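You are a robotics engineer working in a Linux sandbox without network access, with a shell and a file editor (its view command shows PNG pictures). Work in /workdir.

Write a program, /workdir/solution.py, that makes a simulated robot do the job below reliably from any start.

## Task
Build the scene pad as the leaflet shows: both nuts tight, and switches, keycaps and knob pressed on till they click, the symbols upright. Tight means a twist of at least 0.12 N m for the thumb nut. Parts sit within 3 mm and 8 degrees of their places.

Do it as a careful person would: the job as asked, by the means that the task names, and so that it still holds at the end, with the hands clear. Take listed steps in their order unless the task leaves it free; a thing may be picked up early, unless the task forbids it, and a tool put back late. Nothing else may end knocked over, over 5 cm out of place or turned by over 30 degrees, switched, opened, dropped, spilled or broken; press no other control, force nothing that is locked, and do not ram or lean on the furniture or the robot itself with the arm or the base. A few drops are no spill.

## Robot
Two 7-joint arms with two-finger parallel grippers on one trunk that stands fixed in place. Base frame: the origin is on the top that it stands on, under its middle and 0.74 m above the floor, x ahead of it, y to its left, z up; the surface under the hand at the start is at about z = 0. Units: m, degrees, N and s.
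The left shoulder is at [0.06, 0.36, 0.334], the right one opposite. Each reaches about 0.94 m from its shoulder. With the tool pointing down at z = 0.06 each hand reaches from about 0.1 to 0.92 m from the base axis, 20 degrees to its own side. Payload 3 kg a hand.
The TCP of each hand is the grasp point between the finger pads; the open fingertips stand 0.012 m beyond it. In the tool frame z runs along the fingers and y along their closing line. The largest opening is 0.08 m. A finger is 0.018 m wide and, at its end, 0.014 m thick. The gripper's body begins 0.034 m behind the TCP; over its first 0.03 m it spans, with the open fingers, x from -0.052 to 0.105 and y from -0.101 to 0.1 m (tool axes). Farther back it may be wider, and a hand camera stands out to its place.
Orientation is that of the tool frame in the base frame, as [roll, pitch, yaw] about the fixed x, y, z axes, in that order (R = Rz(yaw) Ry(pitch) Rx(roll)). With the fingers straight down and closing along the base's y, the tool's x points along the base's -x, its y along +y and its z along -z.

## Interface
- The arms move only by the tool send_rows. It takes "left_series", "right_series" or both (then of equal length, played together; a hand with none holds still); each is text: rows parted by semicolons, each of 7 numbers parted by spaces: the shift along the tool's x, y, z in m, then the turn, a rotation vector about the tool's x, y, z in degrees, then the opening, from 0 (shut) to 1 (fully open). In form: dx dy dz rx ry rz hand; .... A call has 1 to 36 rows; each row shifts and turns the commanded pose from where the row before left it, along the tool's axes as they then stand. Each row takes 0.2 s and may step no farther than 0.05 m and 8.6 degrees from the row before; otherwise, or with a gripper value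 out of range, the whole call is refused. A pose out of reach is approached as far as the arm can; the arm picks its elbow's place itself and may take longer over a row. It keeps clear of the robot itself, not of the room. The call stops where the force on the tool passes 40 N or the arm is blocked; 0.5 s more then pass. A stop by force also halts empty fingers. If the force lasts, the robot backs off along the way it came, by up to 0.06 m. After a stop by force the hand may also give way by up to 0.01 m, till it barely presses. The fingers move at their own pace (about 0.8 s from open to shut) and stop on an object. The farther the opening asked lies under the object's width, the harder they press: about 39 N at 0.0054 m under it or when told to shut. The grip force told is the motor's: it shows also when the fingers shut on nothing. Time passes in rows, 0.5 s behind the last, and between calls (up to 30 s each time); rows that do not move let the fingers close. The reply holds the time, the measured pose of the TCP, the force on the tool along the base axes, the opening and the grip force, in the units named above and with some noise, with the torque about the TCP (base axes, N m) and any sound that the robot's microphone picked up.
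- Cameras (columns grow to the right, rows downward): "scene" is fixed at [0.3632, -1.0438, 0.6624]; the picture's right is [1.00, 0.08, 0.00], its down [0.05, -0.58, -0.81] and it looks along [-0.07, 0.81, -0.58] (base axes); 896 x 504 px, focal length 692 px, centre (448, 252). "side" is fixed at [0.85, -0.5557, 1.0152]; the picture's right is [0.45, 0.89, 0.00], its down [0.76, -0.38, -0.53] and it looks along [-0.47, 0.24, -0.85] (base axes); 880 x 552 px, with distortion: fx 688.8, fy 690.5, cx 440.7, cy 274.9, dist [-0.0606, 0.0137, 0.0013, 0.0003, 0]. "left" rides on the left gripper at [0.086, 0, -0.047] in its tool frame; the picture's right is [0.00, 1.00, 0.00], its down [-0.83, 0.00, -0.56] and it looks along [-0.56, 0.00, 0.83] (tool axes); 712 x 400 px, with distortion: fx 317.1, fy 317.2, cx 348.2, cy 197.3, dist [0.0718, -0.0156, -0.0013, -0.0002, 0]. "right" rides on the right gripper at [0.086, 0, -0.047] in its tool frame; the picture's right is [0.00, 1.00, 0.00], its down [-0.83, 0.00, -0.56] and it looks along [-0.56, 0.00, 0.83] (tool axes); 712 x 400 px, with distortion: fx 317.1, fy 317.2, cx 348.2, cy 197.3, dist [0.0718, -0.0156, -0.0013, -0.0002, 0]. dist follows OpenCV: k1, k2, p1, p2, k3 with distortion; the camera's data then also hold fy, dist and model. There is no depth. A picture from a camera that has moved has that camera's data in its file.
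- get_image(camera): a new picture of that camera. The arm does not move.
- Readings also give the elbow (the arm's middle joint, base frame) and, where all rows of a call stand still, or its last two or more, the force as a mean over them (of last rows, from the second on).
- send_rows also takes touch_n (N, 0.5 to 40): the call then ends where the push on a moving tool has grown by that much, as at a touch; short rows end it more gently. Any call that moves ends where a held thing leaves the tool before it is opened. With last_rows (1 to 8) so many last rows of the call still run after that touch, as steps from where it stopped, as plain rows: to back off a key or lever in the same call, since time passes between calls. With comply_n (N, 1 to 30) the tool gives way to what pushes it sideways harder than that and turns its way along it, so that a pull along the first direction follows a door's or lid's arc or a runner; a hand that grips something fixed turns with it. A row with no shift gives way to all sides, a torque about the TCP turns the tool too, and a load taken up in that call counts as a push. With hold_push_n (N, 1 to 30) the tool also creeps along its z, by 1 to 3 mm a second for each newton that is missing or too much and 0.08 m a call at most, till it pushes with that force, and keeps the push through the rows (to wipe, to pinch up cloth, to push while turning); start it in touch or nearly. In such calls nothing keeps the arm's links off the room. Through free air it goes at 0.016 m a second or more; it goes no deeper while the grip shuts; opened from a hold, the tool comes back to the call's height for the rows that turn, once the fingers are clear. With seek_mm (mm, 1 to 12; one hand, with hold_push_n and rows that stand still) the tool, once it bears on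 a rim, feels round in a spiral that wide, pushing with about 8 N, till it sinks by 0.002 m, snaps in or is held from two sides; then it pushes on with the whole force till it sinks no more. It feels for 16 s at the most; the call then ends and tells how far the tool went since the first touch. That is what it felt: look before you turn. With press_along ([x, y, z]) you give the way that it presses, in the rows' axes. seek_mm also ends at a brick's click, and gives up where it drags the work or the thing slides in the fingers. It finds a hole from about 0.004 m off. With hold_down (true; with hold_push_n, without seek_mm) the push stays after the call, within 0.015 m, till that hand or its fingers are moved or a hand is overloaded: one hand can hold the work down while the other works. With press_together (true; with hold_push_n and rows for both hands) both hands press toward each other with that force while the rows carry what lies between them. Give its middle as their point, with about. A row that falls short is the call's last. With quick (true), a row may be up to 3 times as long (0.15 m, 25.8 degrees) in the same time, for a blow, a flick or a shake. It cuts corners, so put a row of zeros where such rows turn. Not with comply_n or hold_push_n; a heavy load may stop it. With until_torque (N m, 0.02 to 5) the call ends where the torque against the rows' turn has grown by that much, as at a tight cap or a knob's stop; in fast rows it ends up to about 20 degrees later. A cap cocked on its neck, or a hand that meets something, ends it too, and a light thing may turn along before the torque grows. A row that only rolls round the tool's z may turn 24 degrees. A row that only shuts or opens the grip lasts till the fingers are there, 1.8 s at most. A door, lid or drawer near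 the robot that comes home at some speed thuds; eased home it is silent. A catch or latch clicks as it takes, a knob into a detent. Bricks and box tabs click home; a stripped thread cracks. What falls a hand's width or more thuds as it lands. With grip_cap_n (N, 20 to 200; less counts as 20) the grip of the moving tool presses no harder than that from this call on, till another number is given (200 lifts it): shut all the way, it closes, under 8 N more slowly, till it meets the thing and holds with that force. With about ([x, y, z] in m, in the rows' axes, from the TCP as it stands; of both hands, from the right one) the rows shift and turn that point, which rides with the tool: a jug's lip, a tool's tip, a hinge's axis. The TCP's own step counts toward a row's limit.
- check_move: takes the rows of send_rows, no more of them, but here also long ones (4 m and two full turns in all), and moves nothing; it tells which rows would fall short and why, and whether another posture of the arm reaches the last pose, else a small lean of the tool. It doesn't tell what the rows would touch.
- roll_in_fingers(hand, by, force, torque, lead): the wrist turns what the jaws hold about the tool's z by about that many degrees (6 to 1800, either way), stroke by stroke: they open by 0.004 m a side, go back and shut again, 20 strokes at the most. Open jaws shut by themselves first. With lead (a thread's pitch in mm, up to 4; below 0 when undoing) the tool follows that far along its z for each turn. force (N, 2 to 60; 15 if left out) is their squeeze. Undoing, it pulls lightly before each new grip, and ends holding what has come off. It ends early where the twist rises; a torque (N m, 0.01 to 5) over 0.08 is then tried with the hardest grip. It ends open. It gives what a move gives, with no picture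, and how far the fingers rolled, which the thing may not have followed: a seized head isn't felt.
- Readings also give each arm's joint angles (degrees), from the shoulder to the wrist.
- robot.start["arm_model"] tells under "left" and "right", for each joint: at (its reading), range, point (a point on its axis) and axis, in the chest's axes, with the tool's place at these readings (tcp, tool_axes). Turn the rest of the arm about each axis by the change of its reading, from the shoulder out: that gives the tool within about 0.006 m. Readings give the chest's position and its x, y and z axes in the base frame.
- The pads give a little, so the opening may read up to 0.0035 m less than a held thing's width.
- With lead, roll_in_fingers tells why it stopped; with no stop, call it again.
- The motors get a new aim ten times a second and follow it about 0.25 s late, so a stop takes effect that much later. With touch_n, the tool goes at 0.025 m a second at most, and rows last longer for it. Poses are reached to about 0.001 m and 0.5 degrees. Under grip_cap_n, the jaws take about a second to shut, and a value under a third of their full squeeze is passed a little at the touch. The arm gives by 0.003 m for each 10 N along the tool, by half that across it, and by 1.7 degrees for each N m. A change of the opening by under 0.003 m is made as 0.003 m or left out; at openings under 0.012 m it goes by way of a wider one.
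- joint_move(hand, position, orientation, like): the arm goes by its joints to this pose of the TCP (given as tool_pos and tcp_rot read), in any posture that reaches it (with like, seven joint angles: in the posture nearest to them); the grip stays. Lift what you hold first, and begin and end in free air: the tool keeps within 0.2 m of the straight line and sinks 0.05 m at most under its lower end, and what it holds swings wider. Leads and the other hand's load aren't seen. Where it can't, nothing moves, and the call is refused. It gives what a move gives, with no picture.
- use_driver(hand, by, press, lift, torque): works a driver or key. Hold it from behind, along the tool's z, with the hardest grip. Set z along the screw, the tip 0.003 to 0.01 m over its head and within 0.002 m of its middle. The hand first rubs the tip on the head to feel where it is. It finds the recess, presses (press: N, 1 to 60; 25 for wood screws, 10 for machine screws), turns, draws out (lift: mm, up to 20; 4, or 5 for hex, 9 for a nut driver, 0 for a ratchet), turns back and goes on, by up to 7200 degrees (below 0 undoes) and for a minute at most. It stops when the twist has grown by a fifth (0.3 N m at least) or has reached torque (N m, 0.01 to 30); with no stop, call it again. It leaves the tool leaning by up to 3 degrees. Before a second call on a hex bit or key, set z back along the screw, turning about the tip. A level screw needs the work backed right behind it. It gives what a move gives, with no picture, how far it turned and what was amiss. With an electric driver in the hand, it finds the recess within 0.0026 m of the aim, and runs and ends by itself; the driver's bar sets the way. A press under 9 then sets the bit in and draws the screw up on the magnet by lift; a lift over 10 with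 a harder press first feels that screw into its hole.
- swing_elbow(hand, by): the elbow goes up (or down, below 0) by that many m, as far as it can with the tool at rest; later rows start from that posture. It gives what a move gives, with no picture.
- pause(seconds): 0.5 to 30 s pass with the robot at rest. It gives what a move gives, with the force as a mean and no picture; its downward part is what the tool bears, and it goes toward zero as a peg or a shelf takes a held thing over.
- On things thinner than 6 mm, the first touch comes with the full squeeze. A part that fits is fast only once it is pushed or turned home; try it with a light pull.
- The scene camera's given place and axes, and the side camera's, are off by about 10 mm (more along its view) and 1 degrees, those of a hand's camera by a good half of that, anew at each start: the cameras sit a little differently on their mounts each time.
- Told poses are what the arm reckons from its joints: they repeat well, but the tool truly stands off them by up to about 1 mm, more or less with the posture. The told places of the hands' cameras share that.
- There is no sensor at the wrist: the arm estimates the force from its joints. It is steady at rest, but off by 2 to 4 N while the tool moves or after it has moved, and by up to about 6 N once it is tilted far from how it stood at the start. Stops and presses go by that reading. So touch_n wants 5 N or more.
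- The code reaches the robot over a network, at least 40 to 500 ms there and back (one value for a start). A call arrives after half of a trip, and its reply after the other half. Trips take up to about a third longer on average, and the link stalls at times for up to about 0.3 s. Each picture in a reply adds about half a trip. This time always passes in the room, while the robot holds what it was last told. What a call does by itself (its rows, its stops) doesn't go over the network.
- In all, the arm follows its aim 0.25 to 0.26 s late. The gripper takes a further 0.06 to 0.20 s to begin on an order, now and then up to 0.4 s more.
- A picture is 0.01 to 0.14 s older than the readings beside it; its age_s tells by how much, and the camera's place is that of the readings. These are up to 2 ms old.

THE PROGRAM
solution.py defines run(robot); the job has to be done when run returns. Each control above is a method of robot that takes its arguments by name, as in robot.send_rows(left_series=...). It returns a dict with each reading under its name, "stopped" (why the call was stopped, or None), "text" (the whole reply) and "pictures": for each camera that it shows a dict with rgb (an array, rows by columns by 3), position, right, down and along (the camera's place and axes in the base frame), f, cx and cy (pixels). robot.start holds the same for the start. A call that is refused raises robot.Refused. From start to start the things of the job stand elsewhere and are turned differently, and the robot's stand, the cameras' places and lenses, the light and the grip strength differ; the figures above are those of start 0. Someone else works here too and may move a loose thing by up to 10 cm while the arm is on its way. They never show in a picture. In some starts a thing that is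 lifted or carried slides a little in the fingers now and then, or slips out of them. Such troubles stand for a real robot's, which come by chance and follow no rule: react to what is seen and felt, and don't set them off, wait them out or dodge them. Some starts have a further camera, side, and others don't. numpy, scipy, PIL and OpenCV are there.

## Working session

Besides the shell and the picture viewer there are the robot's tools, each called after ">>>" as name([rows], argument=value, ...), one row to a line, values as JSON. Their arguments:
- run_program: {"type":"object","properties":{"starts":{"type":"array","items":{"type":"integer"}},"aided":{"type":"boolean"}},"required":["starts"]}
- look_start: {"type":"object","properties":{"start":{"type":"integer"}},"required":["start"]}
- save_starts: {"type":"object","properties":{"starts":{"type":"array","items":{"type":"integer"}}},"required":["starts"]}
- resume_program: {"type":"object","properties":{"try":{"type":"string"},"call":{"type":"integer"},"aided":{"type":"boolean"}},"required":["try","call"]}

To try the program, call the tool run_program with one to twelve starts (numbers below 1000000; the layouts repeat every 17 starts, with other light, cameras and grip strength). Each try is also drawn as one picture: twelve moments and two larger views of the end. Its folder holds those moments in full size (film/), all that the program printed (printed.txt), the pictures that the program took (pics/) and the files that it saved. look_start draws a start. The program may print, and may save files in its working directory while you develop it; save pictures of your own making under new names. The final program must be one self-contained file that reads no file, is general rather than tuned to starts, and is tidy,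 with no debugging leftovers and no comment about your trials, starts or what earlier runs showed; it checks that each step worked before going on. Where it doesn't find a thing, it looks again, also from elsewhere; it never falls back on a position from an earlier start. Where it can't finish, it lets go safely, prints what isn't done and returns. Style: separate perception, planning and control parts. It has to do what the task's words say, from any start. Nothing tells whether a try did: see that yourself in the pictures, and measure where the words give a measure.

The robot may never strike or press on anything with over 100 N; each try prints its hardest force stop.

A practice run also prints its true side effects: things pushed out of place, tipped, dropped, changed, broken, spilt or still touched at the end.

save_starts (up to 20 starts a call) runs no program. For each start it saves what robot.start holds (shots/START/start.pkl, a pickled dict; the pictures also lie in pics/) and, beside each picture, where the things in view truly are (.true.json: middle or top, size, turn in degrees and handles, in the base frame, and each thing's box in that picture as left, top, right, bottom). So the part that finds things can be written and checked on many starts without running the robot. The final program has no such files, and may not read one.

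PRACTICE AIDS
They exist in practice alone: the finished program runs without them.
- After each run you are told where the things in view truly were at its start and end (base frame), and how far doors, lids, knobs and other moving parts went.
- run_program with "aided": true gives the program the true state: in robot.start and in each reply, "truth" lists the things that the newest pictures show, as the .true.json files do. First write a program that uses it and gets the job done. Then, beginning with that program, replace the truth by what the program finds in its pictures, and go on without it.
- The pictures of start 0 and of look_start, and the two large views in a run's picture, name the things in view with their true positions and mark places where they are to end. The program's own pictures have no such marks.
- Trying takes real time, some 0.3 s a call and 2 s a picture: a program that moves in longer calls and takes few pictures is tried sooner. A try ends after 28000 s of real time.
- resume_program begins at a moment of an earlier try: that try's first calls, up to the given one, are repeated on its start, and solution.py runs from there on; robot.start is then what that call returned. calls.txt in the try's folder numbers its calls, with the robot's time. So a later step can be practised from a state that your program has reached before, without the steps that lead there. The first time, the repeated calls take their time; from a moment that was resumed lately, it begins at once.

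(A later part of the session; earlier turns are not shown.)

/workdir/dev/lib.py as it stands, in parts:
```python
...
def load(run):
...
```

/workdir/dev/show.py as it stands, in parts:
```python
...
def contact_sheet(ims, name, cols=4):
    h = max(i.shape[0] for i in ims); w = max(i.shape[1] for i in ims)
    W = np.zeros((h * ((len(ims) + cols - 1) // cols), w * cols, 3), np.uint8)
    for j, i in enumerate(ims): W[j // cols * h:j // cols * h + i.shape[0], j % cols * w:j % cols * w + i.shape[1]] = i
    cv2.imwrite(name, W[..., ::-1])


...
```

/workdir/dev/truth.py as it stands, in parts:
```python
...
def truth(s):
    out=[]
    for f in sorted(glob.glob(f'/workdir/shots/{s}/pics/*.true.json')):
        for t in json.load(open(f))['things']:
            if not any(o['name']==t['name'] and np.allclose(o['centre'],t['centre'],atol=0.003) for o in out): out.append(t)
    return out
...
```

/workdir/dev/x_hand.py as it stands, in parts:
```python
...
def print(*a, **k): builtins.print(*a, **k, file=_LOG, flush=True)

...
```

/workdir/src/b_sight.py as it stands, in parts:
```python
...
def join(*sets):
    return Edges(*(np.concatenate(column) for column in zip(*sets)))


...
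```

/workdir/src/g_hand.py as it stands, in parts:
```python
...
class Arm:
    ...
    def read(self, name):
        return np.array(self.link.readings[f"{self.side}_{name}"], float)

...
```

```bash
cd /workdir; cat src/d_kin.py src/e_room.py src/f_grasp.py src/g_hand.py
```

```text
# ======================================================================================================
# Planning: the arms' kinematics and the room around them
# ======================================================================================================

def beads(start, end, radius, count):
    return [(*point, radius) for point in np.linspace(start, end, count)]


SHOULDER = np.array([0.06, -0.36, 0.334])                   # of the right arm; the left is its mirror image
UPPER_ARM, FOREARM = np.array([0.0825, 0, 0.316]), np.array([-0.0825, 0, 0.384])
WRIST_OFFSET, WRIST_TO_TCP = 0.088, 0.207
MIRROR = np.diag([1.0, -1, 1, 1])

# Balls (x, y, z, radius) that fill each link, in the frame of the joint that moves it.
LINK_BALLS = [np.array(balls) for balls in (
    beads((0, 0, -0.19), (0, 0, -0.13), 0.056, 3) + beads((0, -0.02, -0.09), (0, -0.07, 0), 0.057, 3),
    beads((0, 0, 0), (0, 0.07, 0), 0.057, 3) + beads((0, 0.03, 0.07), (0, 0, 0.18), 0.057, 3),
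    beads((0, 0, 0.22), (0.0825, 0.055, 0.316), 0.056, 4),
    beads((0, 0, 0), (0, -0.055, 0), 0.055, 2) + beads((-0.04, -0.03, 0.05), (-0.0825, 0, 0.11), 0.056, 2),
    beads((0, 0, -0.24), (0, 0.015, -0.19), 0.055, 2) + beads((0, 0.055, -0.15), (0, 0.09, -0.06), 0.032, 4)
    + [(0, 0.08, 0, 0.05), (0, 0.045, 0, 0.05)],
    [(0, 0, 0, 0.048), (-0.044, 0, -0.005, 0.045)] + beads((-0.088, 0, -0.035), (-0.088, 0, 0.03), 0.046, 3),
)]
HAND_BALLS = np.array(
    beads((0, -0.08, -0.055), (0, 0.08, -0.055), 0.025, 7) + beads((0, -0.075, -0.08), (0, 0.075, -0.08), 0.028, 6)
    + beads((0, -0.075, -0.125), (0, 0.075, -0.125), 0.022, 2) + beads((0, 0, -0.115), (0, 0, -0.15), 0.045, 2)
    + beads((-0.036, 0, -0.055), (-0.036, 0, -0.07), 0.02, 2) + [(0.06, 0, -0.08, 0.012), (0.092, 0, -0.062, 0.022)]
    + beads((0, -0.025, -0.022), (0, 0.025, -0.022), 0.014, 3) + beads((0, -0.018, 0), (0, 0.018, 0), 0.012, 3))
FOOT_BALLS = np.array(
    beads((0, 0, 0.02), (0, 0, 0.1), 0.066, 3) + beads((-0.05, 0, 0.05), (-0.09, 0, 0.045), 0.07, 2)
    + beads((0, -0.075, 0), (-0.135, -0.05, 0), 0.02, 6) + beads((0, 0.075, 0), (-0.135, 0.05, 0), 0.02, 6)
) + [*SHOULDER[:2], 0, 0]
MAST_BALLS = np.array(
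    beads((0, 0, 0.005), (0, 0, 0.04), 0.052, 2) + beads((0.04, 0, 0.085), (-0.11, 0, 0.085), 0.032, 6)
    + beads((-0.005, 0, 0.11), (-0.17, 0, 0.85), 0.027, 22))
NO_LOAD = np.zeros((0, 4))
FIRST_BALL = np.cumsum([0] + [len(balls) for balls in LINK_BALLS + [HAND_BALLS]])


class Chain:
    """Forward and closed-form inverse kinematics of one arm, for many postures at once."""

    def __init__(self, side, ranges):
        self.mirror = MIRROR if side == "left" else np.eye(4)
        self.low, self.high = np.array(ranges, float).T
        self.foot = FOOT_BALLS * np.diag(self.mirror)

    def _links(self, q):
        steps = (frame(SHOULDER) @ turn("z", q[..., 0]), turn("y", q[..., 1]), turn("z", q[..., 2]),
                 frame(UPPER_ARM) @ turn("y", q[..., 3]), frame(FOREARM) @ turn("z", q[..., 4]),
                 turn("y", q[..., 5]), shift(-WRIST_OFFSET, 0, WRIST_TO_TCP) @ turn("z", q[..., 6]))
        return list(itertools.accumulate(steps, np.matmul))

    def tool(self, q):
        return self.mirror @ self._links(np.asarray(q, float))[-1] @ self.mirror

    def balls(self, q, load=NO_LOAD):
        """The balls of the links, the hand and its load, in that order: postures x balls x 4."""
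        links = self._links(np.atleast_2d(q))
        sets = LINK_BALLS + [np.r_[HAND_BALLS, load * np.diag(self.mirror)]]
        middles = np.concatenate([balls[:, :3] @ link[:, :3, :3].transpose(0, 2, 1) + link[:, None, :3, 3]
                                  for link, balls in zip(links, sets)], 1)
        radii = np.broadcast_to(np.concatenate(sets)[:, 3:], middles.shape[:2] + (1,))
        return np.concatenate([middles, radii], 2) * np.diag(self.mirror)

    def slack(self, q):
        """Degrees to the nearest end of any joint's range."""
        return np.minimum(q - self.low, self.high - q).min(-1)

    def postures(self, pose, step=4.0):
        """All postures that reach the pose, sampled along the last joint."""
        q7 = np.tile(np.arange(self.low[6], self.high[6], step), 4)
        wrist_way, shoulder_way = np.repeat([[1, 1, -1, -1], [1, -1, 1, -1]], len(q7) // 4, axis=1)
        wrist = self.mirror @ pose @ self.mirror @ turn("z", -q7) @ shift(WRIST_OFFSET, 0, -WRIST_TO_TCP)
        back = np.einsum("nji,nj->ni", wrist[:, :3, :3], SHOULDER - wrist[:, :3, 3])
        upper, fore = norm(UPPER_ARM), norm(FOREARM)
        with np.errstate(invalid="ignore"):
            bend = np.arccos(((back ** 2).sum(1) - upper ** 2 - fore ** 2) / (2 * upper * fore))
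            q4 = np.degrees(bend + np.arccos(UPPER_ARM @ FOREARM / (upper * fore)))
            wanted = -FOREARM - turn("y", -q4)[:, :3, :3] @ UPPER_ARM
            swing = np.arccos(wanted[:, 2] / np.hypot(back[:, 0], back[:, 2]))
        q6 = np.degrees(wrist_way * swing - np.arctan2(back[:, 0], back[:, 2]))
        seen = np.einsum("nij,nj->ni", turn("y", q6)[:, :3, :3], back)
        q5 = np.degrees(np.arctan2(0, wanted[:, 0]) - np.arctan2(seen[:, 1], seen[:, 0]))
        r = wrist @ turn("y", -q6) @ turn("z", -q5) @ turn("y", -q4)
        q1 = np.degrees(np.arctan2(shoulder_way * r[:, 1, 2], shoulder_way * r[:, 0, 2]))
        q2 = np.degrees(shoulder_way * np.arccos(np.clip(r[:, 2, 2], -1, 1)))
        q3 = np.degrees(np.arctan2(shoulder_way * r[:, 2, 1], -shoulder_way * r[:, 2, 0]))
        q = np.c_[wrap(q1), q2, wrap(q3), q4, wrap(q5), wrap(q6 - 90) + 90, q7]
        return q[self.slack(q) > 0]

    def follow(self, q, pose):
        """The posture that small joint steps reach from q when the tool is led to the pose."""
        q = np.array(q, float)
        for _ in range(25):
            tools = self.tool(q + np.r_[np.zeros((1, 7)), 0.01 * np.eye(7)])
            misses = inv(tools) @ pose
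            misses = np.c_[misses[:, :3, 3] / 0.004, Rotation.from_matrix(misses[:, :3, :3]).as_rotvec(degrees=True)]
            if norm(misses[0]) < 0.02:
                return q
            slope = (misses[0] - misses[1:]).T / 0.01
            step = slope.T @ np.linalg.solve(slope @ slope.T + 1e-3 * np.eye(6), misses[0])
            q += step * min(1.0, 8 / np.abs(step).max())
        return None


def ball_gaps(balls, others):
    """Smallest gap for each posture between its balls and the others, which stand still or move with it."""
    if others.ndim == 2:
        distances = cdist(balls[..., :3].reshape(-1, 3), others[:, :3]).reshape(*balls.shape[:2], -1)
    else:
        distances = norm(balls[:, :, None, :3] - others[:, None, :, :3], axis=-1)
    return (distances - balls[:, :, None, 3] - others[..., None, :, 3]).min((1, 2))


class Room:
    """Where the arms may go.

    At first they stay high and over the ground that the robot covered at the start. Once the leaflet is found,
    they keep off it and in front of its back, where a wall may be.
    """

    TRAVEL_FLOOR = 0.06
    ELBOW_ROOM = 0.17                                       # what any arm needs round its shoulder to turn

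    def __init__(self, arms):
        self.arms = arms
        self.at_start = np.r_[self.robot_balls(), [[*SHOULDER * (1, way, 1), self.ELBOW_ROOM] for way in (1, -1)]]
        self.fence = self._fence(turn("z", np.arange(0, 360, 10.0))[:, :3, 0], 0.02)
        self.leaflet = None

    def _fence(self, normals, slack):
        return np.c_[normals, (self.at_start[:, :3] @ normals.T + self.at_start[:, 3:]).max(0) + slack]

    def robot_balls(self, without=None):
        arms = [arm for arm in self.arms if arm is not without]
        return np.concatenate([MAST_BALLS] + [np.r_[arm.chain.foot, arm.chain.balls(arm.q)[0]] for arm in arms])

    def furnish(self, leaflet, backward):
        corners = leaflet_corners(leaflet)
        self.leaflet = ConvexHull(corners).equations
        self.fence = self._fence(backward[None], 0.0)
        self.fence[0, 3] = max(self.fence[0, 3], (corners @ backward).max() - 0.02)

    def clearance(self, arm, q, load=NO_LOAD, floor=None):
        """For each posture, the smallest gap that is left beyond the margins; below zero it isn't safe."""
        balls = arm.chain.balls(q, load)
        middles, radii = balls[..., :3], balls[..., 3]
        _, upper_arm, _, elbow, forearm, wrist, hand, held = FIRST_BALL
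        other = self.robot_balls(without=arm)
        gaps = [((self.fence[:, 3] - middles @ self.fence[:, :3].T).min(2) - radii).min(1),
                ball_gaps(balls[:, upper_arm:], other[:len(MAST_BALLS)]) - 0.01,
                ball_gaps(balls[:, upper_arm:], other[len(MAST_BALLS):]) - 0.025,
                ball_gaps(balls[:, wrist:], arm.chain.foot) - 0.004,
                ball_gaps(balls[:, wrist:], balls[:, :elbow - 2]),
                ball_gaps(balls[:, hand:], balls[:, elbow:wrist - 2]),
                (middles[..., 2] - radii)[:, upper_arm:hand].min(1) - self.TRAVEL_FLOOR]
        if self.leaflet is None:
            floor = LEAFLET_HEIGHT + 0.03
        else:
            gaps.append(((middles @ self.leaflet[:, :3].T + self.leaflet[:, 3]).max(2) - radii).min(1) - 0.015)
        if floor is not None:
            gaps.append((middles[..., 2] - radii)[:, forearm:held].min(1) - floor)
        return np.min(gaps, 0)

    def awkwardness(self, arm, q, load=NO_LOAD):
        """A cost for each posture: infinite where it isn't safe, low with the elbow up and room all round."""
        q = np.atleast_2d(q)
        clearance, slack = self.clearance(arm, q, load), arm.chain.slack(q)
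        cost = 0.3 * np.abs(q[:, 2]) + 3 * np.maximum(0, 8 - slack) + 1500 * np.maximum(0, 0.03 - clearance)
        return np.where((clearance > 0) & (slack > 1.5), cost, np.inf)

    def posture(self, arm, poses, load=NO_LOAD):
        """The best posture for the first pose from which the tool can be led through the others, and its cost."""
        postures = arm.chain.postures(poses[0], 3.0)
        if not len(postures):
            return None, np.inf
        costs = self.awkwardness(arm, postures, load) + 0.04 * np.abs(postures - arm.q).sum(1)
        best, lowest = None, np.inf
        for k in np.argsort(costs)[:12:2]:
            if costs[k] >= lowest:
                break
            way = [postures[k]]
            for pose in poses[1:]:
                way.append(None if way[-1] is None else arm.chain.follow(way[-1], pose))
            cost = np.inf if way[-1] is None else max(costs[k], self.awkwardness(arm, way, load).max())
            if cost < lowest:
                best, lowest = postures[k], cost
        return best, lowest

    def routes(self, arm, goal, load, dice):
        """Yields lists of postures that lead to the goal along free, straight joint paths, shortest first."""
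        start = arm.q
        needed = min(0.0, self.clearance(arm, start, load, self.TRAVEL_FLOOR)[0] - 2 * MM)

        def free(a, b):
            postures = np.linspace(a, b, int(np.abs(b - a).max() / 2.5) + 2)
            least = np.minimum(0, needed + np.abs(postures - start).max(1) * 0.5 * MM)
            return all((self.clearance(arm, postures[::stride], load, self.TRAVEL_FLOOR) >= least[::stride]).all()
                       for stride in (6, 1))

        def length(*way):
            return sum(norm((b - a) * JOINT_WEIGHTS) for a, b in zip(way, way[1:]))

        if free(start, goal):
            yield [goal]
        vias = start + dice.uniform(0, 1, (500, 1)) * (goal - start)
        vias += dice.normal(size=vias.shape) * dice.uniform(5, 50, (500, 1))
        vias = vias[(arm.chain.slack(vias) > 4) & (self.clearance(arm, vias, load, self.TRAVEL_FLOOR) > 5 * MM)]
        from_start, to_goal = [], []
        for via in sorted(vias, key=lambda via: length(start, via, goal))[:150]:
            ends = free(start, via), free(via, goal)
            if all(ends):
                yield [via, goal]
            elif any(ends):
                (from_start if ends[0] else to_goal).append(via)
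        for a, b in sorted(itertools.product(from_start, to_goal), key=lambda pair: length(start, *pair, goal))[:300]:
            if free(a, b):
                yield [a, b, goal]


JOINT_WEIGHTS = np.array([1, 1.5, 1, 1, 0.7, 0.7, 0.2])


def legs(chain, start, end):
    """Splits a straight joint path till the tool keeps near the straight line, and not far under it, on each leg."""
    places = chain.tool(np.linspace(start, end, 9))[:, :3, 3]
    astray = norm(places - np.linspace(places[0], places[-1], 9), axis=1).max()
    if astray < 0.14 and places[:, 2].min() > places[[0, -1], 2].min() - 0.035:
        return [end]
    middle = (start + end) / 2
    return legs(chain, start, middle) + legs(chain, middle, end)


def finger_corners(gap):
    """Corners of the two fingers in the tool frame."""
    profile = ((0, FINGERTIP), (0.0145, FINGERTIP), (0.028, -0.03), (0, -0.035))
    return [np.array([(x, way * (gap / 2 + y), z) for x in (-0.0095, 0.0095) for y, z in profile]) for way in (1, -1)]


def perch(bearing, roll=0.0):
    """A posture high over the shoulder, out of the other arm's way, from which the camera overlooks the table."""
    return np.array([bearing, -20, 0, 70, 0, 152, roll], float)


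MOUNT = frame((0.086, 0, -0.047), Rotation.from_euler("xyz", (-34.2, 0, 90), degrees=True).as_matrix())


def looking(point, yaw, lean, distance):
    """The tool pose from which the camera sees the point in its middle, leaning from the vertical toward the yaw."""
    return level(*point, yaw) @ DOWN @ turn("y", 34.2 - lean) @ frame(rotation=MOUNT[:3, :3]) @ shift(z=-distance) @ inv(MOUNT)


# ======================================================================================================
# Control
# ======================================================================================================

class Setback(Exception):
    """Something didn't work this time; the job looks again and goes on from what it sees."""


class Link:
    """The calls to the robot, its newest readings and the clicks that it has heard."""

    def __init__(self, robot):
        self.robot, self.readings, self.clicks = robot, robot.start, 0

    def call(self, name, **arguments):
        reply = getattr(self.robot, name)(**arguments)
        if "time_s" in reply:
            self.readings = reply
        self.clicks += any(sound in str(reply.get("heard", "")) for sound in ("snap", "click"))
        return reply


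STILL = np.zeros(6)


def steps_between(start, end, stride):
    gap = untwist(inv(start) @ end)
    count = max(1, int(np.ceil(max(norm(gap[:3]) / stride, norm(gap[3:]) / 8) - 1e-6)))
    poses = [blend(start, end, k / count) for k in range(count + 1)]
    return [untwist(inv(a) @ b) for a, b in zip(poses, poses[1:])]


class Arm:
    """One arm with its gripper and camera. Its poses are those that follow from the camera's told place."""

    def __init__(self, link, side):
        self.link, self.side = link, side
        self.chain = Chain(side, link.readings["arm_model"][side]["range"])
        self.camera_fix, self.calibrated = np.eye(4), False
        self.reading_fix = np.eye(4)
        self.aim, self.opening = self.pose, FULL_OPENING
        self.load = NO_LOAD

    def read(self, name):
        return np.array(self.link.readings[f"{self.side}_{name}"], float)

    @property
    def q(self):
        return self.read("joint angles")

    @property
    def gap(self):
        return float(self.read("finger_gap"))

    @property
    def pose(self):
        turned = Rotation.from_euler("xyz", self.read("tcp_rot"), degrees=True)
        return self.reading_fix @ frame(self.read("tool_pos"), turned.as_matrix())

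    def look(self):
        view = View(self.link.call("get_image", camera=self.side)["pictures"][self.side], self.camera_fix)
        view.tool = view.told @ inv(MOUNT)
        self.reading_fix = view.tool @ inv(self.pose) @ self.reading_fix
        for finger in finger_corners(self.gap):
            view.hide(apply(view.tool, finger))
        return view

    def play(self, steps, **options):
        """Runs the steps as rows. Tells whether they ran to their end; if not, the aim is where the tool got."""
        for first in range(0, len(steps), 36):
            batch = steps[first:first + 36]
            rows = "; ".join(" ".join(f"{value:.6f}" for value in (*step, self.opening / FULL_OPENING)) for step in batch)
            reply = self.link.call("send_rows", **{f"{self.side}_series": rows}, **options)
            if reply["stopped"] or "out of reach" in reply["text"]:
                self.aim = self.pose
                return False
            for step in batch:
                self.aim = self.aim @ twist(step)
        return True

    def move(self, target, stride=0.04):
        if not self.play(steps_between(self.aim, target, stride) + [STILL]):
            if norm(place_of(self.pose) - place_of(target)) > 6 * MM:
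                raise Setback(f"the {self.side} hand was stopped on its way")

    def rise(self, height, stride=0.04):
        self.move(raised(self.aim, height), stride)

    def grip(self, opening):
        self.opening = opening
        self.play([STILL])

    def swing(self, q):
        """Goes by the joints to a posture; tells whether the robot took the order."""
        target = self.chain.tool(q)
        angles = Rotation.from_matrix(target[:3, :3]).as_euler("xyz", degrees=True)
        try:
            reply = self.link.call("joint_move", hand=self.side, position=place_of(target).tolist(),
                                   orientation=angles.tolist(), like=np.asarray(q, float).tolist())
        except self.link.robot.Refused:
            return False
        if reply["stopped"]:
            self.aim = self.pose
            raise Setback(f"the {self.side} arm was stopped on its way")
        self.aim = self.reading_fix @ target
        return True

    def travel(self, room, goal, dice):
        """Goes to a posture along a free route."""
        for _ in range(3):
            start = self.q
            for route in itertools.islice(room.routes(self, goal, self.load, dice), 8):
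                way = [start] + route
                if all(self.swing(q) for a, b in zip(way, way[1:]) for q in legs(self.chain, a, b)):
                    return
                if np.abs(self.q - start).max() > 1:
                    break
        raise Setback(f"the {self.side} arm found no way")
```

```bash
cd /workdir; cat dev/lib.py dev/show.py dev/truth.py dev/x_log.py dev/y1.py dev/t_spot.py
```

```text
"""exec's the source modules into one namespace for offline work"""
import glob, pickle, sys, time
for _f in sorted(glob.glob('/workdir/src/*.py')) + ['/workdir/dev/show.py']:
    exec(compile(open(_f).read(), _f, 'exec'))
np.set_printoptions(precision=3, suppress=True, linewidth=170)
def load(run):
    out = []
    for l in pickle.load(open(f'/workdir/runs/{run}/log.pkl', 'rb')):
        pic = dict(l['pic'])
        if pic['rgb'].ndim < 3: pic['rgb'] = cv2.imdecode(pic['rgb'], 1)
        v = View(pic, l['fix']); v.tool = v.told @ inv(MOUNT); v.info = l; v.side = l.get('side') or l.get('hand')
        for finger in finger_corners(l['gap']): v.hide(apply(v.tool, finger))
        if 'readings' in l:
            class A: pass
            v.arms = []
            for s in SIDES:
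                a = A(); a.side = s; a.chain = Chain(s, RANGES); a.q = np.array(l['readings'][s + '_joint angles']); v.arms.append(a)
        out.append(v)
    return out
RANGES = [[-164, 164], [-99, 99], [-164, 164], [6, 174], [-164, 164], [-33, 179], [-209, 119]]


def overlay(v, pose, shape, scale=4, pad=15, box=None):
    T = inv(v.camera) @ pose
    e = moved(T, shape(place_of(inv(T))))
    shown, uv, n = in_picture(v, e)
    h, w = v.rgb.shape[:2]
    if not len(uv): return v.rgb.astype(np.uint8)
    a = np.clip(uv.min(0) - pad, 0, [w - 2, h - 2]).astype(int); b = np.clip(uv.max(0) + pad, 2, [w, h]).astype(int)
    if box: a, b = np.array(box[:2]), np.array(box[2:])
    im = cv2.resize(v.rgb[a[1]:b[1], a[0]:b[0]], None, fx=scale, fy=scale, interpolation=cv2.INTER_CUBIC).clip(0, 255).astype(np.uint8)
    off, g = trace(v, uv, n, e.hue[shown], 1.5)
    for p, o, s in zip((uv - a + 0.5) * scale - 0.5, off, g):
        cv2.circle(im, tuple(np.round(p).astype(int)), 1, (0, 255, 255) if s > FAINT and abs(o) < 0.6 else (255, 0, 255), -1)
    return im


def contact_sheet(ims, name, cols=4):
    h = max(i.shape[0] for i in ims); w = max(i.shape[1] for i in ims)
    W = np.zeros((h * ((len(ims) + cols - 1) // cols), w * cols, 3), np.uint8)
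    for j, i in enumerate(ims): W[j // cols * h:j // cols * h + i.shape[0], j % cols * w:j % cols * w + i.shape[1]] = i
    cv2.imwrite(name, W[..., ::-1])


def rectified(v, T, x0, x1, y0, y1, res, step):
    X, Y = np.meshgrid(np.arange(x0, x1, res), np.arange(y1, y0, -res))
    im = v.sample(v.project(apply(T, np.stack([X, Y, 0 * X], -1)))).astype(np.uint8)
    if step:
        o = im.copy()
        for x in np.arange(np.ceil(x0 / step) * step, x1, step):
            u = int(round((x - x0) / res)); cv2.line(o, (u, 0), (u, im.shape[0]), (0, 255, 255), 1); cv2.putText(im, '%d' % round(x * 1e3), (u + 1, 10), 0, 0.33, (255, 255, 0))
        for y in np.arange(np.ceil(y0 / step) * step, y1, step):
            u = int(round((y1 - y) / res)); cv2.line(o, (0, u), (im.shape[1], u), (0, 255, 255), 1); cv2.putText(im, '%d' % round(y * 1e3), (1, u - 1), 0, 0.33, (255, 255, 0))
        im = cv2.addWeighted(im, 0.75, o, 0.25, 0)
    return im


def fmt(T):
    r = Rotation.from_matrix(T[:3, :3]).as_euler('xyz', degrees=True)
    return '[%.2f %.2f %.2f | %.2f %.2f %.2f]' % (*T[:3, 3] * 1e3, *r)
import json,glob,numpy as np
def truth(s):
    out=[]
    for f in sorted(glob.glob(f'/workdir/shots/{s}/pics/*.true.json')):
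        for t in json.load(open(f))['things']:
            if not any(o['name']==t['name'] and np.allclose(o['centre'],t['centre'],atol=0.003) for o in out): out.append(t)
    return out
if __name__=='__main__':
    for s in range(17):
        T=truth(s)
        print(s,' | '.join('%s %.3f %.3f z%.0f %d t%d'%(t['name'].split()[-1],*t['centre'][:2],t['centre'][2]*1e3,t['yaw'],t['tilt']) for t in T if t['name'] in('scene pad base','scene pad board','switch plate','leaflet','parts rest')), len(T))

import pickle, builtins, time
np.set_printoptions(precision=3, suppress=True, linewidth=170)
_LOG = open('log.txt', 'w'); PICS = []
def note(*a): builtins.print(*a, file=_LOG, flush=True)
_call = Link.call
Link.count = 0
def _logged(self, name, **k):
    t = self.readings['time_s']
    try: r = _call(self, name, **k)
    except self.robot.Refused as e:
        note('   REFUSED', name, str(e)[:100], np.round(k.get('like', []))); raise
    Link.count += 1
    if name == 'get_image':
        self.last = r; return r
    side = k.get('hand') or ('left' if 'left_series' in k else 'right')
    lines = [l for l in r['text'].split('\n') if not l.startswith(('left_', 'right_', 'time_s', 'chest', 'head', 'stops so', 'right joints allow', 'left joints allow'))]
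    opts = {a: b for a, b in k.items() if a not in ('hand', 'position', 'orientation', 'like', 'left_series', 'right_series')}
    what = 'joint' if name == 'joint_move' else '%d rows' % (k[side + '_series'].count(';') + 1) if name == 'send_rows' else name
    extra = ' dq %s' % np.round(np.array(r[side + '_joint angles']) - k['like']).astype(int).tolist() if 'like' in k else ''
    note('   #%d %.1f %s %s %s' % (Link.count, r['time_s'], side[0], what, opts or ''), np.round(np.array(r[side + '_tool_pos']) * 1e3, 1).tolist(), r[side + '_tcp_rot'], 'q', np.round(r[side + '_joint angles']).astype(int).tolist(), extra, 'F', r[side + '_force'], 'gap %.1f' % (r[side + '_finger_gap'] * 1e3), ' / '.join(l[:230] for l in lines).replace("; the commanded pose now lies on the row's line, as far along as the tool got", ''))
    return r
Link.call = _logged
_look = Arm.look
def _looked(self):
    v = _look(self); r = self.link.last
    pic = dict(r['pictures'][self.side]); pic['rgb'] = cv2.imencode('.png', pic['rgb'])[1]
    PICS.append(dict(n=Link.count, side=self.side, pic=pic, fix=self.camera_fix, gap=self.gap, readings={k: x for k, x in self.link.readings.items() if k not in ('pictures', 'text', 'truth')}, truth=r.get('truth')))
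    v.number = len(PICS) - 1
    note('   #%d picture %d' % (Link.count, v.number))
    return v
Arm.look = _looked
def save(): pickle.dump(PICS, open('log.pkl', 'wb'))

def run(robot):
    link = Link(robot); arms = [Arm(link, s) for s in SIDES]; room = Room(arms); dice = np.random.default_rng(0)
    try:
        for a in arms:
            a.rise(0.06)
        for a in sorted(arms, key=lambda a: -a.pose[0, 3]):
            a.travel(room, perch(47), dice)
        for a in arms: a.look()
        for a, points in zip(arms, ([(0.35, 0.25), (0.15, 0.12), (0.4, 0)], [(0.25, -0.48), (0.42, -0.3), (0.25, -0.1)])):
            for p in points:
                options = [room.posture(a, [looking((*p, 0), yaw, lean, 0.44)]) for yaw in range(0, 360, 45) for lean in (10, 25)]
                q, cost = min(options, key=lambda o: o[1]); note(p, cost)
                if q is not None: a.travel(room, q, dice); a.look()
            a.travel(room, perch(47), dice)
    except Setback as e: note('SETBACK', e)
    save()
exec(open('/workdir/dev/lib.py').read())
exec(open('/workdir/dev/truth.py').read().split('if __name__')[0])
def mask(v):
    own=[a for a in v.arms if a.side==v.side][0]
    B=[MAST_BALLS]+[a.chain.foot for a in v.arms]+[a.chain.balls(a.q)[0][:FIRST_BALL[6] if a is own else None] for a in v.arms]
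    v.hide_balls(np.concatenate(B), 0.008)
if __name__=='__main__':
  ims=[]; out={}
  for s in (0,1,2,4,6,8,9,10,11,12,13,15):
    V=load(f'023_start{s}')[:2]
    for v in V: mask(v)
    t=time.time()
    L,sc=best_match(V,LEAFLET_STENCIL,(0.3,0),0.7,0.012,range(0,360,5))
    f=settle(leaflet_edges,V,L,(0.03,0.03,0.003,0.1,0.1,6),(14,10,7,5,4))
    line='%d leaflet %s %.2f -> %s %.2f'%(s,fmt(L),sc,fmt(f.pose),f.support)
    for v in V: v.hide(leaflet_corners(f.pose),8)
    for v in V:
        B,sc=best_match([v],BASE_STENCIL,(0.25,0),0.5,0.004,range(0,360,5))
        b=settle(base_edges,[v],B,(0.01,0.01,0.01,0.1,0.1,4),(4,3,2,1.5))
        line+='\n     base %.2f %s %.2f'%(sc,fmt(b.pose),b.support)
        for col,h in (('green',3),('orange',17)):
            P,sc=best_match([v],sheet_stencil(col,h),(0.25,0),0.5,0.005,range(0,180,5)); line+=' %s %.2f (%.0f %.0f %.0f)'%(col,sc,*P[:2,3]*1e3,yaw_of(P))
    print(line,'  leaflet in pad',fmt(inv(b.pose)@f.pose),'%.1fs'%(time.time()-t))
    out[s]=(f.pose,b.pose)
    v=V[1]; im=rectified(v,level(*b.pose[:2,3],0,yaw_of(b.pose)),-0.5,0.5,-0.4,0.65,0.002,0.1); ims.append(im)
  contact_sheet(ims,'/workdir/tmp/a.png',4); pickle.dump(out,open('/workdir/dev/rooms.pkl','wb'))
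```

```bash
cd /workdir; cat dev/x_hand.py; cat dev/x10.py; ls shots shots/0 shots/0/pics; cat shots/0/pics/000_scene.true.json | head -c 2500
```

```text
import pickle
np.set_printoptions(precision=3, suppress=True, linewidth=170)

def rows_between(start, end, opening, step=0.04, swing=7.0):
    gap = untwist(inv(start) @ end)
    count = int(max(1, np.ceil(norm(gap[:3]) / step - 1e-6), np.ceil(norm(gap[3:]) / swing - 1e-6)))
    poses = [start @ twist(gap * k / count) for k in range(count + 1)]
    return [[*untwist(inv(a) @ b), opening] for a, b in zip(poses, poses[1:])]

class Rig:
    def __init__(self, robot):
        self.robot, self.readings = robot, robot.start
        self.log = []
        self.left, self.right = Hand(self, 'left'), Hand(self, 'right')
    def call(self, name, **arguments):
        reply = getattr(self.robot, name)(**arguments)
        if 'time_s' in reply: self.readings = reply
        return reply
    def save(self): pickle.dump(self.log, open('log.pkl', 'wb'))

class Hand:
    def __init__(self, rig, side):
        self.rig, self.side = rig, side
        self.aim = self.pose
        self.opening = 1.0 if self.read('finger_force') < 5 and self.read('finger_gap') > 0.075 else (0.0 if self.read('finger_force') > 5 else self.read('finger_gap') / 0.08)
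        self.fix = np.eye(4)
        self.mount = None
        self.chain = Chain(side, [[-164, 164], [-99, 99], [-164, 164], [6, 174], [-164, 164], [-33, 179], [-209, 119]])
    def read(self, name): return self.rig.readings[f'{self.side}_{name}']
    @property
    def q(self): return np.array(self.read('joint angles'))
    @property
    def pose(self): return frame(self.read('tool_pos'), Rotation.from_euler('xyz', self.read('tcp_rot'), degrees=True).as_matrix())
    def report(self, tag, r):
        known = ('time_s', 'stopped', 'text', 'pictures', 'chest position', 'chest axes', 'head pan, tilt', 'truth', 'taken')
        extra = {k: v for k, v in r.items() if k not in known and not k.startswith(('left_', 'right_'))}
        lines = [l for l in r['text'].split('\n') if not l.startswith(('left_', 'right_', 'time_s', 'chest', 'head', 'stops so', 'right joints allow', 'left joints allow'))]
        e = untwist(inv(self.aim) @ self.pose)
        print(f"{r['time_s']:.1f} {self.side[0]} {tag} {fmt(self.pose)} off {np.round(e[:3]*1e3,1).tolist()} F {self.read('force')} Mz {self.read('moment')[2]} gap {self.read('finger_gap')*1e3:.1f} grip {self.read('finger_force')}", ' / '.join(l[:330] for l in lines).replace("; the commanded pose now lies on the row's line, as far along as the tool got", ''))
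    def send(self, rows, tag='rows', **options):
        for i in range(0, len(rows), 36):
            text = '; '.join(' '.join('%.6f' % v for v in row) for row in rows[i:i + 36])
            r = self.rig.call('send_rows', **{self.side + '_series': text}, **options)
            for row in rows[i:i + 36]: self.aim = self.aim @ twist(row)
            if tag != 'go' or options or r['stopped']: self.report(tag, r)
            if r['stopped'] or 'hold_push_n' in options or np.abs(untwist(inv(self.aim) @ self.pose)[:3]).max() > 0.015:
                self.aim = self.pose
                break
        return r
    def go(self, target, step=0.04, tag='go', **options):
        return self.send(rows_between(self.aim, target, self.opening, step) + ([] if options else [[0] * 6 + [self.opening]]), tag, **options)
    def still(self, n=1, tag='still', **options):
        return self.send([[0] * 6 + [self.opening]] * n, tag, **options)
    def grip(self, gap, **options):
        self.opening = gap / 0.08
        return self.still(1, 'grip', **options)
    def jump(self, target):
        qs = self.chain.postures(target, 2)
        cost = np.abs(qs - self.q).sum(1) * 0.1 + np.abs(qs[:, 2]) + 3 * np.maximum(0, 15 - self.chain.slack(qs))
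        q = qs[np.argmin(cost)]
        r = self.rig.call('joint_move', hand=self.side, position=place_of(target).tolist(), orientation=Rotation.from_matrix(target[:3, :3]).as_euler('xyz', degrees=True).tolist(), like=q.tolist())
        self.aim = target
        self.report('jump %s' % self.q, r)
    def look(self, tag=''):
        pic = self.rig.call('get_image', camera=self.side)['pictures'][self.side]
        v = View(pic, self.fix, self.pose)
        v.tool = v.told @ inv(MOUNT)
        g = self.read('finger_gap') / 2
        self.rig.log.append(dict(tag=tag, hand=self.side, pic=pic, tool=v.tool, gap=2 * g, fix=self.fix, q=self.q))
        hide_fingers(v, 2 * g)
        return v

def hide_fingers(v, gap):
    g = gap / 2
    for s in (1, -1):
        pts = [(x, s * (g + y), z) for x in (-0.0095, 0.0095) for y, z in ((0, FINGERTIP), (0.0145, FINGERTIP), (0.0, -0.035), (0.028, -0.03))]
        v.hide(apply(v.tool, pts))

MOUNT = frame((0.086, 0, -0.047), Rotation.from_euler('xyz', (-34.2, 0, 90), degrees=True).as_matrix())
def looking(point, yaw, lean, distance):
    """tool pose from which the camera looks at the point"""
    return level(*point, yaw) @ DOWN @ turn('y', 34.2 - lean) @ frame(rotation=MOUNT[:3, :3]) @ shift(z=-distance) @ inv(MOUNT)

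def calibrate(hand, guess, yaws):
    views = []
    for k, (yaw, lean, d) in enumerate(yaws):
        T = looking(apply(guess, (0, 0, 0.01)), yaw, lean, d)
        hand.jump(T) if k == 0 else hand.go(T)
        views.append(hand.look('cal'))
    f = adjust(base_edges, views, lambda v, x: inv(v.told @ twist(x[:6])) @ guess @ twist(x[6:]), [6e-3] * 3 + [.6] * 3 + [10e-3, 10e-3, 1e-3, .05, .05, 3], [30, 25, 20, 15, 10, 8, 5, 3, 2, 2])
    hand.fix = twist(f.values[:6])
    base = guess @ twist(f.values[6:])
    print('fix', f.values[:6].tolist(), 'base', fmt(base), f.support, f.count)
    return base

FIX0 = twist([-0.001545475393179438, 0.0009581704203794503, -0.0015190491610773537, -0.308691311044541, -0.344603971641202, -0.43467825387499076])
BASE0 = level(0.29996, -0.19430, -0.0002, -45.46)
def sf(s): return fmt(s.pose) + ' %.2f/%d' % s[1:]

def exact(R, target, tol=0.00025, back=0.008, tries=5):
    R.go(raised(target, back)); 
    for k in range(tries):
        R.go(raised(R.aim, -back), 0.004)
        miss = inv(R.pose) @ target; e = untwist(miss)
        print('   miss', np.round(e[:3] * 1e3, 2), np.round(e[3:], 2))
        if norm(e[:2]) < tol and abs(e[5]) < 0.12: break
        if k < tries - 1: R.go(raised(R.aim @ miss, back))
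import builtins
_LOG = open('log.txt', 'w')
def print(*a, **k): builtins.print(*a, **k, file=_LOG, flush=True)

PLATE0 = level(0.29925, -0.1942, 0.0155, -45.12)
PAD0 = PLATE0 @ shift(z=-0.0156)
def servo(R, want, tol=0.0003, back=0.006, tries=5):
    """want(view) -> wanted tool pose in the view's frame; approach from above"""
    for k in range(tries):
        v = R.look('servo'); miss = inv(v.tool) @ want(v); e = untwist(miss)
        print('   miss', np.round(e[:3] * 1e3, 2), np.round(e[3:], 2))
        if norm(e[:2]) < tol and abs(e[5]) < 0.4 or k == tries - 1: return v
        T = R.aim @ twist(e * [1, 1, 0.5, 0.5, 0.5, 1])
        R.send(rows_between(R.aim, raised(T, back), R.opening) + [[0] * 6 + [R.opening]] + rows_between(raised(T, back), T, R.opening, 0.004) + [[0] * 6 + [R.opening]], 'go')
def fetch(R, shape, guess, G, ims, gap=0.03):
    R.opening = gap / 0.08
    R.go(raised(R.aim, max(0, 0.07 - R.aim[2, 3])))
    T = raised(guess @ G, 0.03)
    R.go(T @ turn('z', 90) if abs(wrap(yaw_of(T @ turn('z', 90)) - 180)) < abs(wrap(yaw_of(T @ turn('z', -90)) - 180)) else T @ turn('z', -90)); a = R.look('part')
    R.go(T); b = R.look('part')
    s = settle(shape, [a, b], guess, (3e-3, 3e-3, 2e-3, 0.1, 0.1, 5), (8, 5, 4, 3, 2, 1.5)); print('part', sf(s))
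    for v in (a, b): print('   alone', sf(settle(shape, [v], s.pose, (3e-3, 3e-3, 3e-3, 0.1, 0.1, 5)))); ims.append(overlay(v, s.pose, shape, 4))
    R.go(raised(s.pose @ G, 0.01))
    servo(R, lambda v: raised(s.pose @ G, 0.01))
    R.go(raised(R.aim, -0.01), 0.004)
    R.grip(0); v = R.look('held'); held = inv(v.tool) @ s.pose; print('expected', fmt(held))
    h = settle(shape, [v], s.pose, (1e-3, 1e-3, 1e-3, 0.1, 0.1, 3)); print('held', fmt(inv(v.tool) @ h.pose), h[1:])
    R.go(raised(R.aim, 0.06), 0.02); v = R.look('held')
    h = settle(shape, [v], v.tool @ held, (1e-3, 1e-3, 1e-3, 0.1, 0.1, 3)); print('held', fmt(inv(v.tool) @ h.pose), h[1:])
    ims.append(overlay(v, h.pose, shape, 4))
    held[1, 3] = (inv(v.tool) @ h.pose)[1, 3]
    return held
def crop(R): return cv2.resize(R.look().rgb[220:400, 250:450].astype(np.uint8), None, fx=2, fy=2)
def plate_in(v):
    s = settle(plate_edges, [v], PLATE0, (1e-3, 1e-3, 1e-3, 0.3, 0.3, 0.5), (4, 3, 2, 1.5)); print('   plate', sf(s)); return s.pose
def truth(R, *names):
    r = R.rig.call('get_image', camera=R.side)
    print('      truth', [(t['name'], t['centre'], t['yaw'], t['tilt'], {k: v for k, v in t.items() if k not in ('name', 'centre', 'yaw', 'tilt', 'size', 'box', 'foot_top_z')}) for t in r.get('truth', []) if any(n in t['name'] for n in names) and norm(np.array(t['centre'][:2]) - place_of(PLATE0)[:2]) < 0.085])
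def insert(R, held, at, ims, top=0.017, steps=12):
    global PLATE0
    R.go(raised(PLATE0 @ at @ inv(held), 0.035)); R.go(raised(PLATE0 @ at @ inv(held), top), 0.005)
    v = servo(R, lambda v: raised(plate_in(v) @ at @ inv(held), top), tol=0.0004); ims.append(crop(R))
    def z(): print('      part at', fmt(inv(PLATE0 @ at) @ R.pose @ held))
    R.go(raised(R.aim, -top - 0.002), 0.001, touch_n=5); z(); ims.append(crop(R))
    for k in range(steps):
        r = R.send([[0, 0, 0.001, 0, 0, 0, 0]] + [[0] * 7] * 2, 'push')
        if 'click' in r['text']: break
    z(); ims.append(crop(R))

def run(robot):
    global PLATE0
    rig = Rig(robot); R = rig.right; R.fix = FIX0; ims = []
    PLATE0 = level(0.2953, -0.1932, 0.0155, -46.8)
    print(R.q)
    held = shift(0.0002, 0.0001, 0.0166) @ DOWN
    at = shift(*SHAFT, 0.0114)
    T = raised(PLATE0 @ at @ inv(held), 0.035)
    for k in range(2):
        r = R.go(T, tag='x'); print(r['text'])
    R.jump(T)
    light_insert(R, held, shift(*SHAFT, 0.0114), ims, 0.015, 10)
    R.grip(0.028); truth(R, 'knob')
    top_press(R, shift(*SHAFT, 0), 0.0274, ims, 9); truth(R, 'knob')
    R.go(raised(R.aim, 0.03)); R.grip(0.04); R.look('knob'); ims.append(crop(R))
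    contact_sheet(ims, 'x.png', 4)
    rig.save()
shots:
0
1
10
11
12
13
14
15
16
2
3
4
5
6
7
8
9

shots/0:
pics
start.pkl

shots/0/pics:
000_left.json
000_left.png
000_left.true.json
000_right.json
000_right.png
000_right.true.json
000_scene.json
000_scene.png
000_scene.true.json
000_side.json
000_side.png
000_side.true.json
{"time_s": 0.0, "things": [{"name": "scene pad board", "centre": [0.399, -0.084, 0.012], "size": [0.16, 0.058, 0.026], "yaw": -39.0, "tilt": 4, "foot_top_z": [-0.003, 0.027], "box": [475, 211, 570, 263]}, {"name": "switch plate", "centre": [0.204, 0.007, 0.015], "size": [0.16, 0.058, 0.005], "yaw": -23.0, "tilt": 0, "foot_top_z": [0.012, 0.017], "box": [366, 179, 459, 217]}, {"name": "thumb nut", "centre": [0.428, -0.256, 0.006], "size": [0.018, 0.018, 0.011], "yaw": 136.0, "tilt": 0, "foot_top_z": [0.0, 0.011], "box": [536, 295, 549, 307]}, {"name": "thumb nut", "centre": [0.505, -0.188, 0.006], "size": [0.018, 0.018, 0.011], "yaw": 92.0, "tilt": 0, "foot_top_z": [0.0, 0.011], "box": [585, 269, 597, 281]}, {"name": "key switch", "centre": [0.317, -0.329, 0.008], "size": [0.016, 0.016, 0.015], "yaw": -54.0, "tilt": 0, "foot_top_z": [0.0, 0.015], "box": [457, 324, 472, 338]}, {"name": "key switch", "centre": [0.395, -0.42, 0.008], "size": [0.016, 0.016, 0.015], "yaw": 49.0, "tilt": 0, "foot_top_z": [0.0, 0.015], "box": [512, 374, 529, 390]}, {"name": "key switch", "centre": [0.464, -0.313, 0.008], "size": [0.016, 0.016, 0.015], "yaw": 138.0, "tilt": 0, "foot_top_z": [0.0, 0.015], "box": [561, 322, 577, 335]}, {"name": "key switch", "centre": [0.433, -0.211, 0.008], "size": [0.016, 0.016, 0.015], "yaw": -68.0, "tilt": 0, "foot_top_z": [0.0, 0.015], "box": [538, 276, 551, 288]}, {"name": "key switch", "centre": [0.258, -0.416, 0.008], "size": [0.016, 0.016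, 0.015], "yaw": 111.0, "tilt": 0, "foot_top_z": [0.0, 0.015], "box": [408, 367, 422, 381]}, {"name": "key switch", "centre": [0.223, -0.282, 0.008], "size": [0.016, 0.016, 0.015], "yaw": 42.0, "tilt": 0, "foot_top_z": [0.0, 0.015], "box": [394, 299, 409, 313]}, {"name": "record keycap", "centre": [0.217, -0.465, 0.005], "size": [0.018, 0.018, 0.01], "yaw": -7.0, "tilt": 0, "foot_top_z": [0.0, 0.01], "box": [369, 394, 387, 411]}, {"name": "play keycap", "centre": [0.55, -0.365, 0.005], "size": [0.018, 0.018, 0.01], "yaw": 21.0, "tilt": 0, "foot_top_z": [0.0, 0.01], "box": [627, 351, 645, 367]}, {"name": "pause keycap", "centre": [0.492, -0.407, 0.005], "size": [0.018, 0.018, 0.01], "yaw": -6.0, "tilt": 0, "foot_top_z": [0.0, 0.01], "box": [588, 372, 603, 388]}, {"name": "stop keycap", "centre": [0.399, -0.285, 0.005], "size": [0.018, 0.018, 0.01], "yaw": 77.0, "tilt": 0, "foot_top_z": [0.0, 0.01], "box": [515, 307, 530, 321]}, {"name": "plus keycap", "centre": [0.347, -0.402, 0.005], "size": [0.018, 0.018, 0
```

View /workdir/start0/pics/000_side.png

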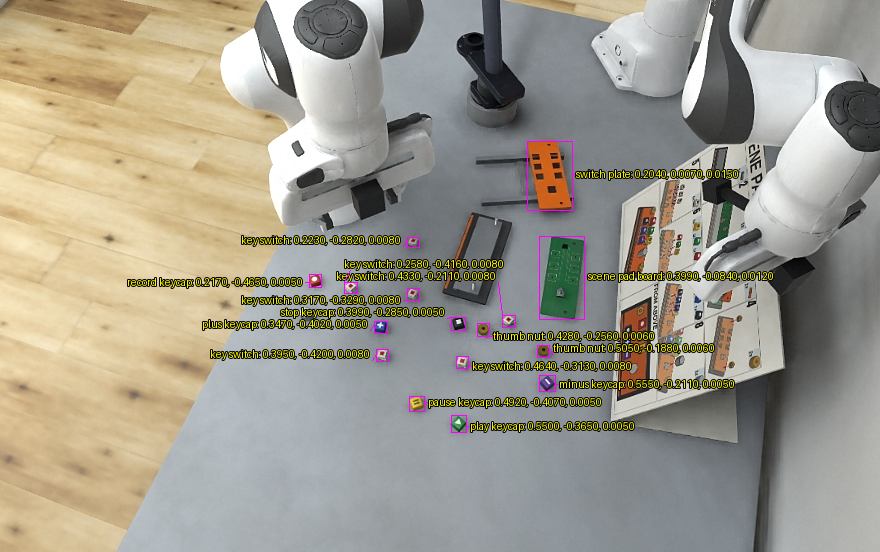

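```bash
cd /workdir; python - <<'E'
exec(open('dev/truth.py').read().split('if __name__')[0])
for s in range(17):
    T=truth(s)
    sh={'scene pad board':'B','switch plate':'P','thumb nut':'n','key switch':'s'}
    print(s,' '.join('%s(%d,%d)'%(sh.get(t['name'],t['name'].split()[0][:4]),t['centre'][0]*1e3,t['centre'][1]*1e3) for t in T))
print(set(t['name'] for s in range(17) for t in truth(s)))
E
head -c 1800 runs/023_start4/printed.txt; cat runs/023_start4/log.txt | cut -c1-200 | head -20
```

```text
0 B(399,-84) P(204,7) n(428,-256) n(505,-188) s(317,-329) s(395,-420) s(464,-313) s(433,-211) s(258,-416) s(223,-282) reco(217,-465) play(550,-365) paus(492,-407) stop(399,-285) plus(347,-402) minu(555,-211)
1 B(281,378) P(500,301) n(325,75) n(174,118) s(375,85) s(269,-13) s(112,59) s(201,230) reco(385,286) play(172,-20) paus(144,-55) stop(209,-55) plus(398,187) minu(198,303) volu(63,52) leaf(583,47)
2 B(162,97) P(396,53) n(361,-128) n(152,-181) s(55,-121) s(210,-261) s(423,-143) s(195,-162) s(266,-370) s(204,-198) reco(153,-262) play(324,-429) paus(101,-117) stop(409,-196) plus(225,-484) minu(333,-319)
3 B(197,60) P(345,140) n(247,-239) n(75,-45) s(317,-126) s(312,-197) s(404,-82) s(185,-381) s(113,-141) s(47,-145) reco(245,-475) play(307,-19) paus(92,-190) stop(358,-13) plus(373,-213) minu(330,-330)
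4 B(292,8) P(382,-7) n(193,-426) n(431,-505) s(347,-313) s(320,-452) s(366,-275) s(292,-412) s(427,-449) s(122,-575) reco(239,-386) play(377,-475) paus(395,-167) stop(369,-382) plus(157,-202) minu(293,-530)
5 B(117,-95) P(296,35) n(461,-39) n(180,123) s(414,-129) s(199,-380) s(327,-375) s(352,-444) s(424,-339) s(454,-255) reco(364,-169) play(108,-483) paus(243,-407) stop(245,-512) plus(443,-495) minu(411,-72)
6 B(130,-166) P(322,6) n(347,-540) n(403,50) s(94,-468) s(376,-432) s(306,-518) s(203,-414) s(402,-535) s(456,-507) reco(240,-543) play(158,-588) paus(331,-408) stop(205,-148) plus(186,-295) minu(272,-418)
7 B(155,129) P(394,84) n(377,-430) n(119,-198) s(195,-161) s(290,-12) s(71,-181) s(282,-398) s(513,-462) s(294,-337) reco(314,-298) play(197,-214) paus(128,-251) stop(388,-195) plus(256,-287) minu(452,-176)
8 B(202,273) P(500,325) n(284,318) n(178,69) s(117,13) s(120,63) s(256,-72) s(357,104) s(228,30) s(72,78) reco(440,168) play(-31,104) paus(129,-65) stop(286,41) plus(469,126) minu(158,129)
9 B(70,146) P(363,225) n(256,-164) n(165,-189) s(57,-205) s(371,-140) s(131,-264) s(373,-102) reco(114,-41) play(399,-204) paus(268,-240) stop(143,-1) plus(87,-82) volu(154,-74) leaf(557,-18) part(319,211)
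10 B(194,253) P(323,208) n(332,69) n(27,-161) s(71,-169) s(131,-271) s(348,-305) s(48,73) s(362,-370) s(400,72) reco(211,-198) play(117,54) paus(238,-371) stop(131,-22) plus(179,-148) minu(169,-216)
11 B(78,-175) P(210,54) n(207,-124) n(258,-460) s(248,-263) s(373,-375) s(458,-472) s(315,-355) s(276,-288) s(544,-282) reco(409,-477) play(391,-175) paus(491,-408) stop(496,-175) plus(481,-245) minu(188,-217)
12 B(66,212) P(286,228) n(259,-267) n(204,-306) s(83,-83) s(123,-62) s(65,52) s(322,-198) s(253,-178) s(38,-199) reco(267,-224) play(321,-41) paus(247,-360) stop(267,-131) plus(361,-229) minu(313,-321)
13 B(110,-182) P(422,-27) n(229,-507) n(174,-14) s(185,-475) s(295,-446) s(111,-593) s(319,-557) s(238,-378) s(349,-253) reco(397,-329) play(232,-122) paus(208,-259) stop(435,-190) plus(345,-445) minu(413,-260)
14 B(184,51) P(310,58) n(294,-379) n(391,2) s(351,-70) s(346,-329) s(178,-77) s(357,-381) s(75,-211) reco(364,-134) play(432,-392) paus(345,-244) stop(114,-255) plus(354,-468) minu(108,-168) volu(261,-461)
15 B(316,431) P(458,341) n(60,235) n(129,151) s(305,-93) s(82,100) s(264,-118) s(180,25) s(425,193) s(224,244) reco(146,-37) play(20,111) paus(393,125) stop(231,318) plus(128,81) minu(97,7)
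16 B(350,-50) P(230,-19) n(96,-162) n(94,-215) s(352,-352) s(230,-383) s(151,-220) s(346,-264) s(185,-226) reco(144,-265) play(368,-471) paus(443,-259) stop(203,-349) plus(217,-571) minu(448,-163) volu(417,-532)
{'stop keycap', 'leaflet', 'play keycap', 'parts rest', 'scene pad board', 'thumb nut', 'pause keycap', 'record keycap', 'minus keycap', 'volume knob', 'switch plate', 'plus keycap', 'key switch'}
   #1 1.2 l 3 rows  [553.5, -82.7, 349.7] [180.0, 0.0, -179.9] q [40, 20, 3, 89, -1, 71, 43]  F [-2.2, -0.5, 0.3] gap 79.9 
   #2 2.5 r 3 rows  [358.2, -547.3, 382.3] [-180.0, 0.0, -180.0] q [-32, -37, 0, 146, 0, 71, -32]  F [1.2, 0.8, 0.6] gap 79.9 
   #3 5.2 l joint  [206.2, 203.1, 743.9] [179.9, -22.0, 133.1] q [46, -20, 0, 70, 0, 152, 0]  dq [-1, 0, 0, 0, 0, 0, 0] F [-3.9, -0.2, 0.3] gap 79.9 
   #4 8.3 r joint  [206.3, -202.5, 744.0] [-179.8, -21.9, -133.0] q [47, -20, 0, 70, 0, 152, 0]  dq [0, 0, 0, 0, 0, 0, 0] F [1.3, 2.4, -0.3] gap 79.9 
   #5 picture 0
   #6 picture 1
(0.35, 0.25) inf
(0.15, 0.12) inf
(0.4, 0) 7.065594695427796
   #7 11.7 l joint  [322.6, 76.5, 338.4] [180.0, -9.4, 134.8] q [43, -23, 4, 140, 2, 72, 0]  dq [-1, 0, 1, 0, 0, 0, 0] F [-1.6, -0.6, 0.0] gap 79.9 
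   #8 picture 2
   #9 14.7 l joint  [206.3, 202.8, 744.7] [-179.9, -21.8, 132.9] q [46, -20, 1, 70, 0, 152, -1]  dq [-1, 0, 1, 0, 0, 0, -1] F [-2.5, -0.6, 0.5] gap 79.9 
(0.25, -0.48) 14.640459163764154
   #10 18.3 r joint  [237.9, -467.5, 354.7] [-179.9, -24.3, 135.2] q [-48, -49, 11, 154, 9, 99, 1]  dq [1, 0, 0, 0, 0, 0, 0] F [2.3, -0.1, 1.6] gap 79.9 
   #11 picture 3
(0.42, -0.3) 13.135499304789725
   #12 20.1 r joint  [328.5, -439.2, 371.2] [-174.3, -11.5, 131.3] q [-28, -43, 9, 149, 6, 87, 25]  dq [1, 0, -1, 0, -1, 0, 1] F [-0.7, -0.1, 0.0] gap 79.9 
   #13 22.9 r joint  [420.2, -191.4, 338.3] [179.9, -9.2, 90.2] q [19, -29, 3, 147, 12, 58, 105]  dq [-1, 0, 1, 0, 1, 0, -1] F [0.9, 0.0, 1.5] gap 79.9 
   #14 picture 4
(0.25, -0.1) 8.220035339215444
```

```bash
cd /workdir; python - <<'E'
exec(open('dev/lib.py').read())
V=load('023_start4')
contact_sheet([v.rgb.astype(np.uint8) for v in V[:6]],'tmp/a.png',2)
E
```

```text
(no output)
```

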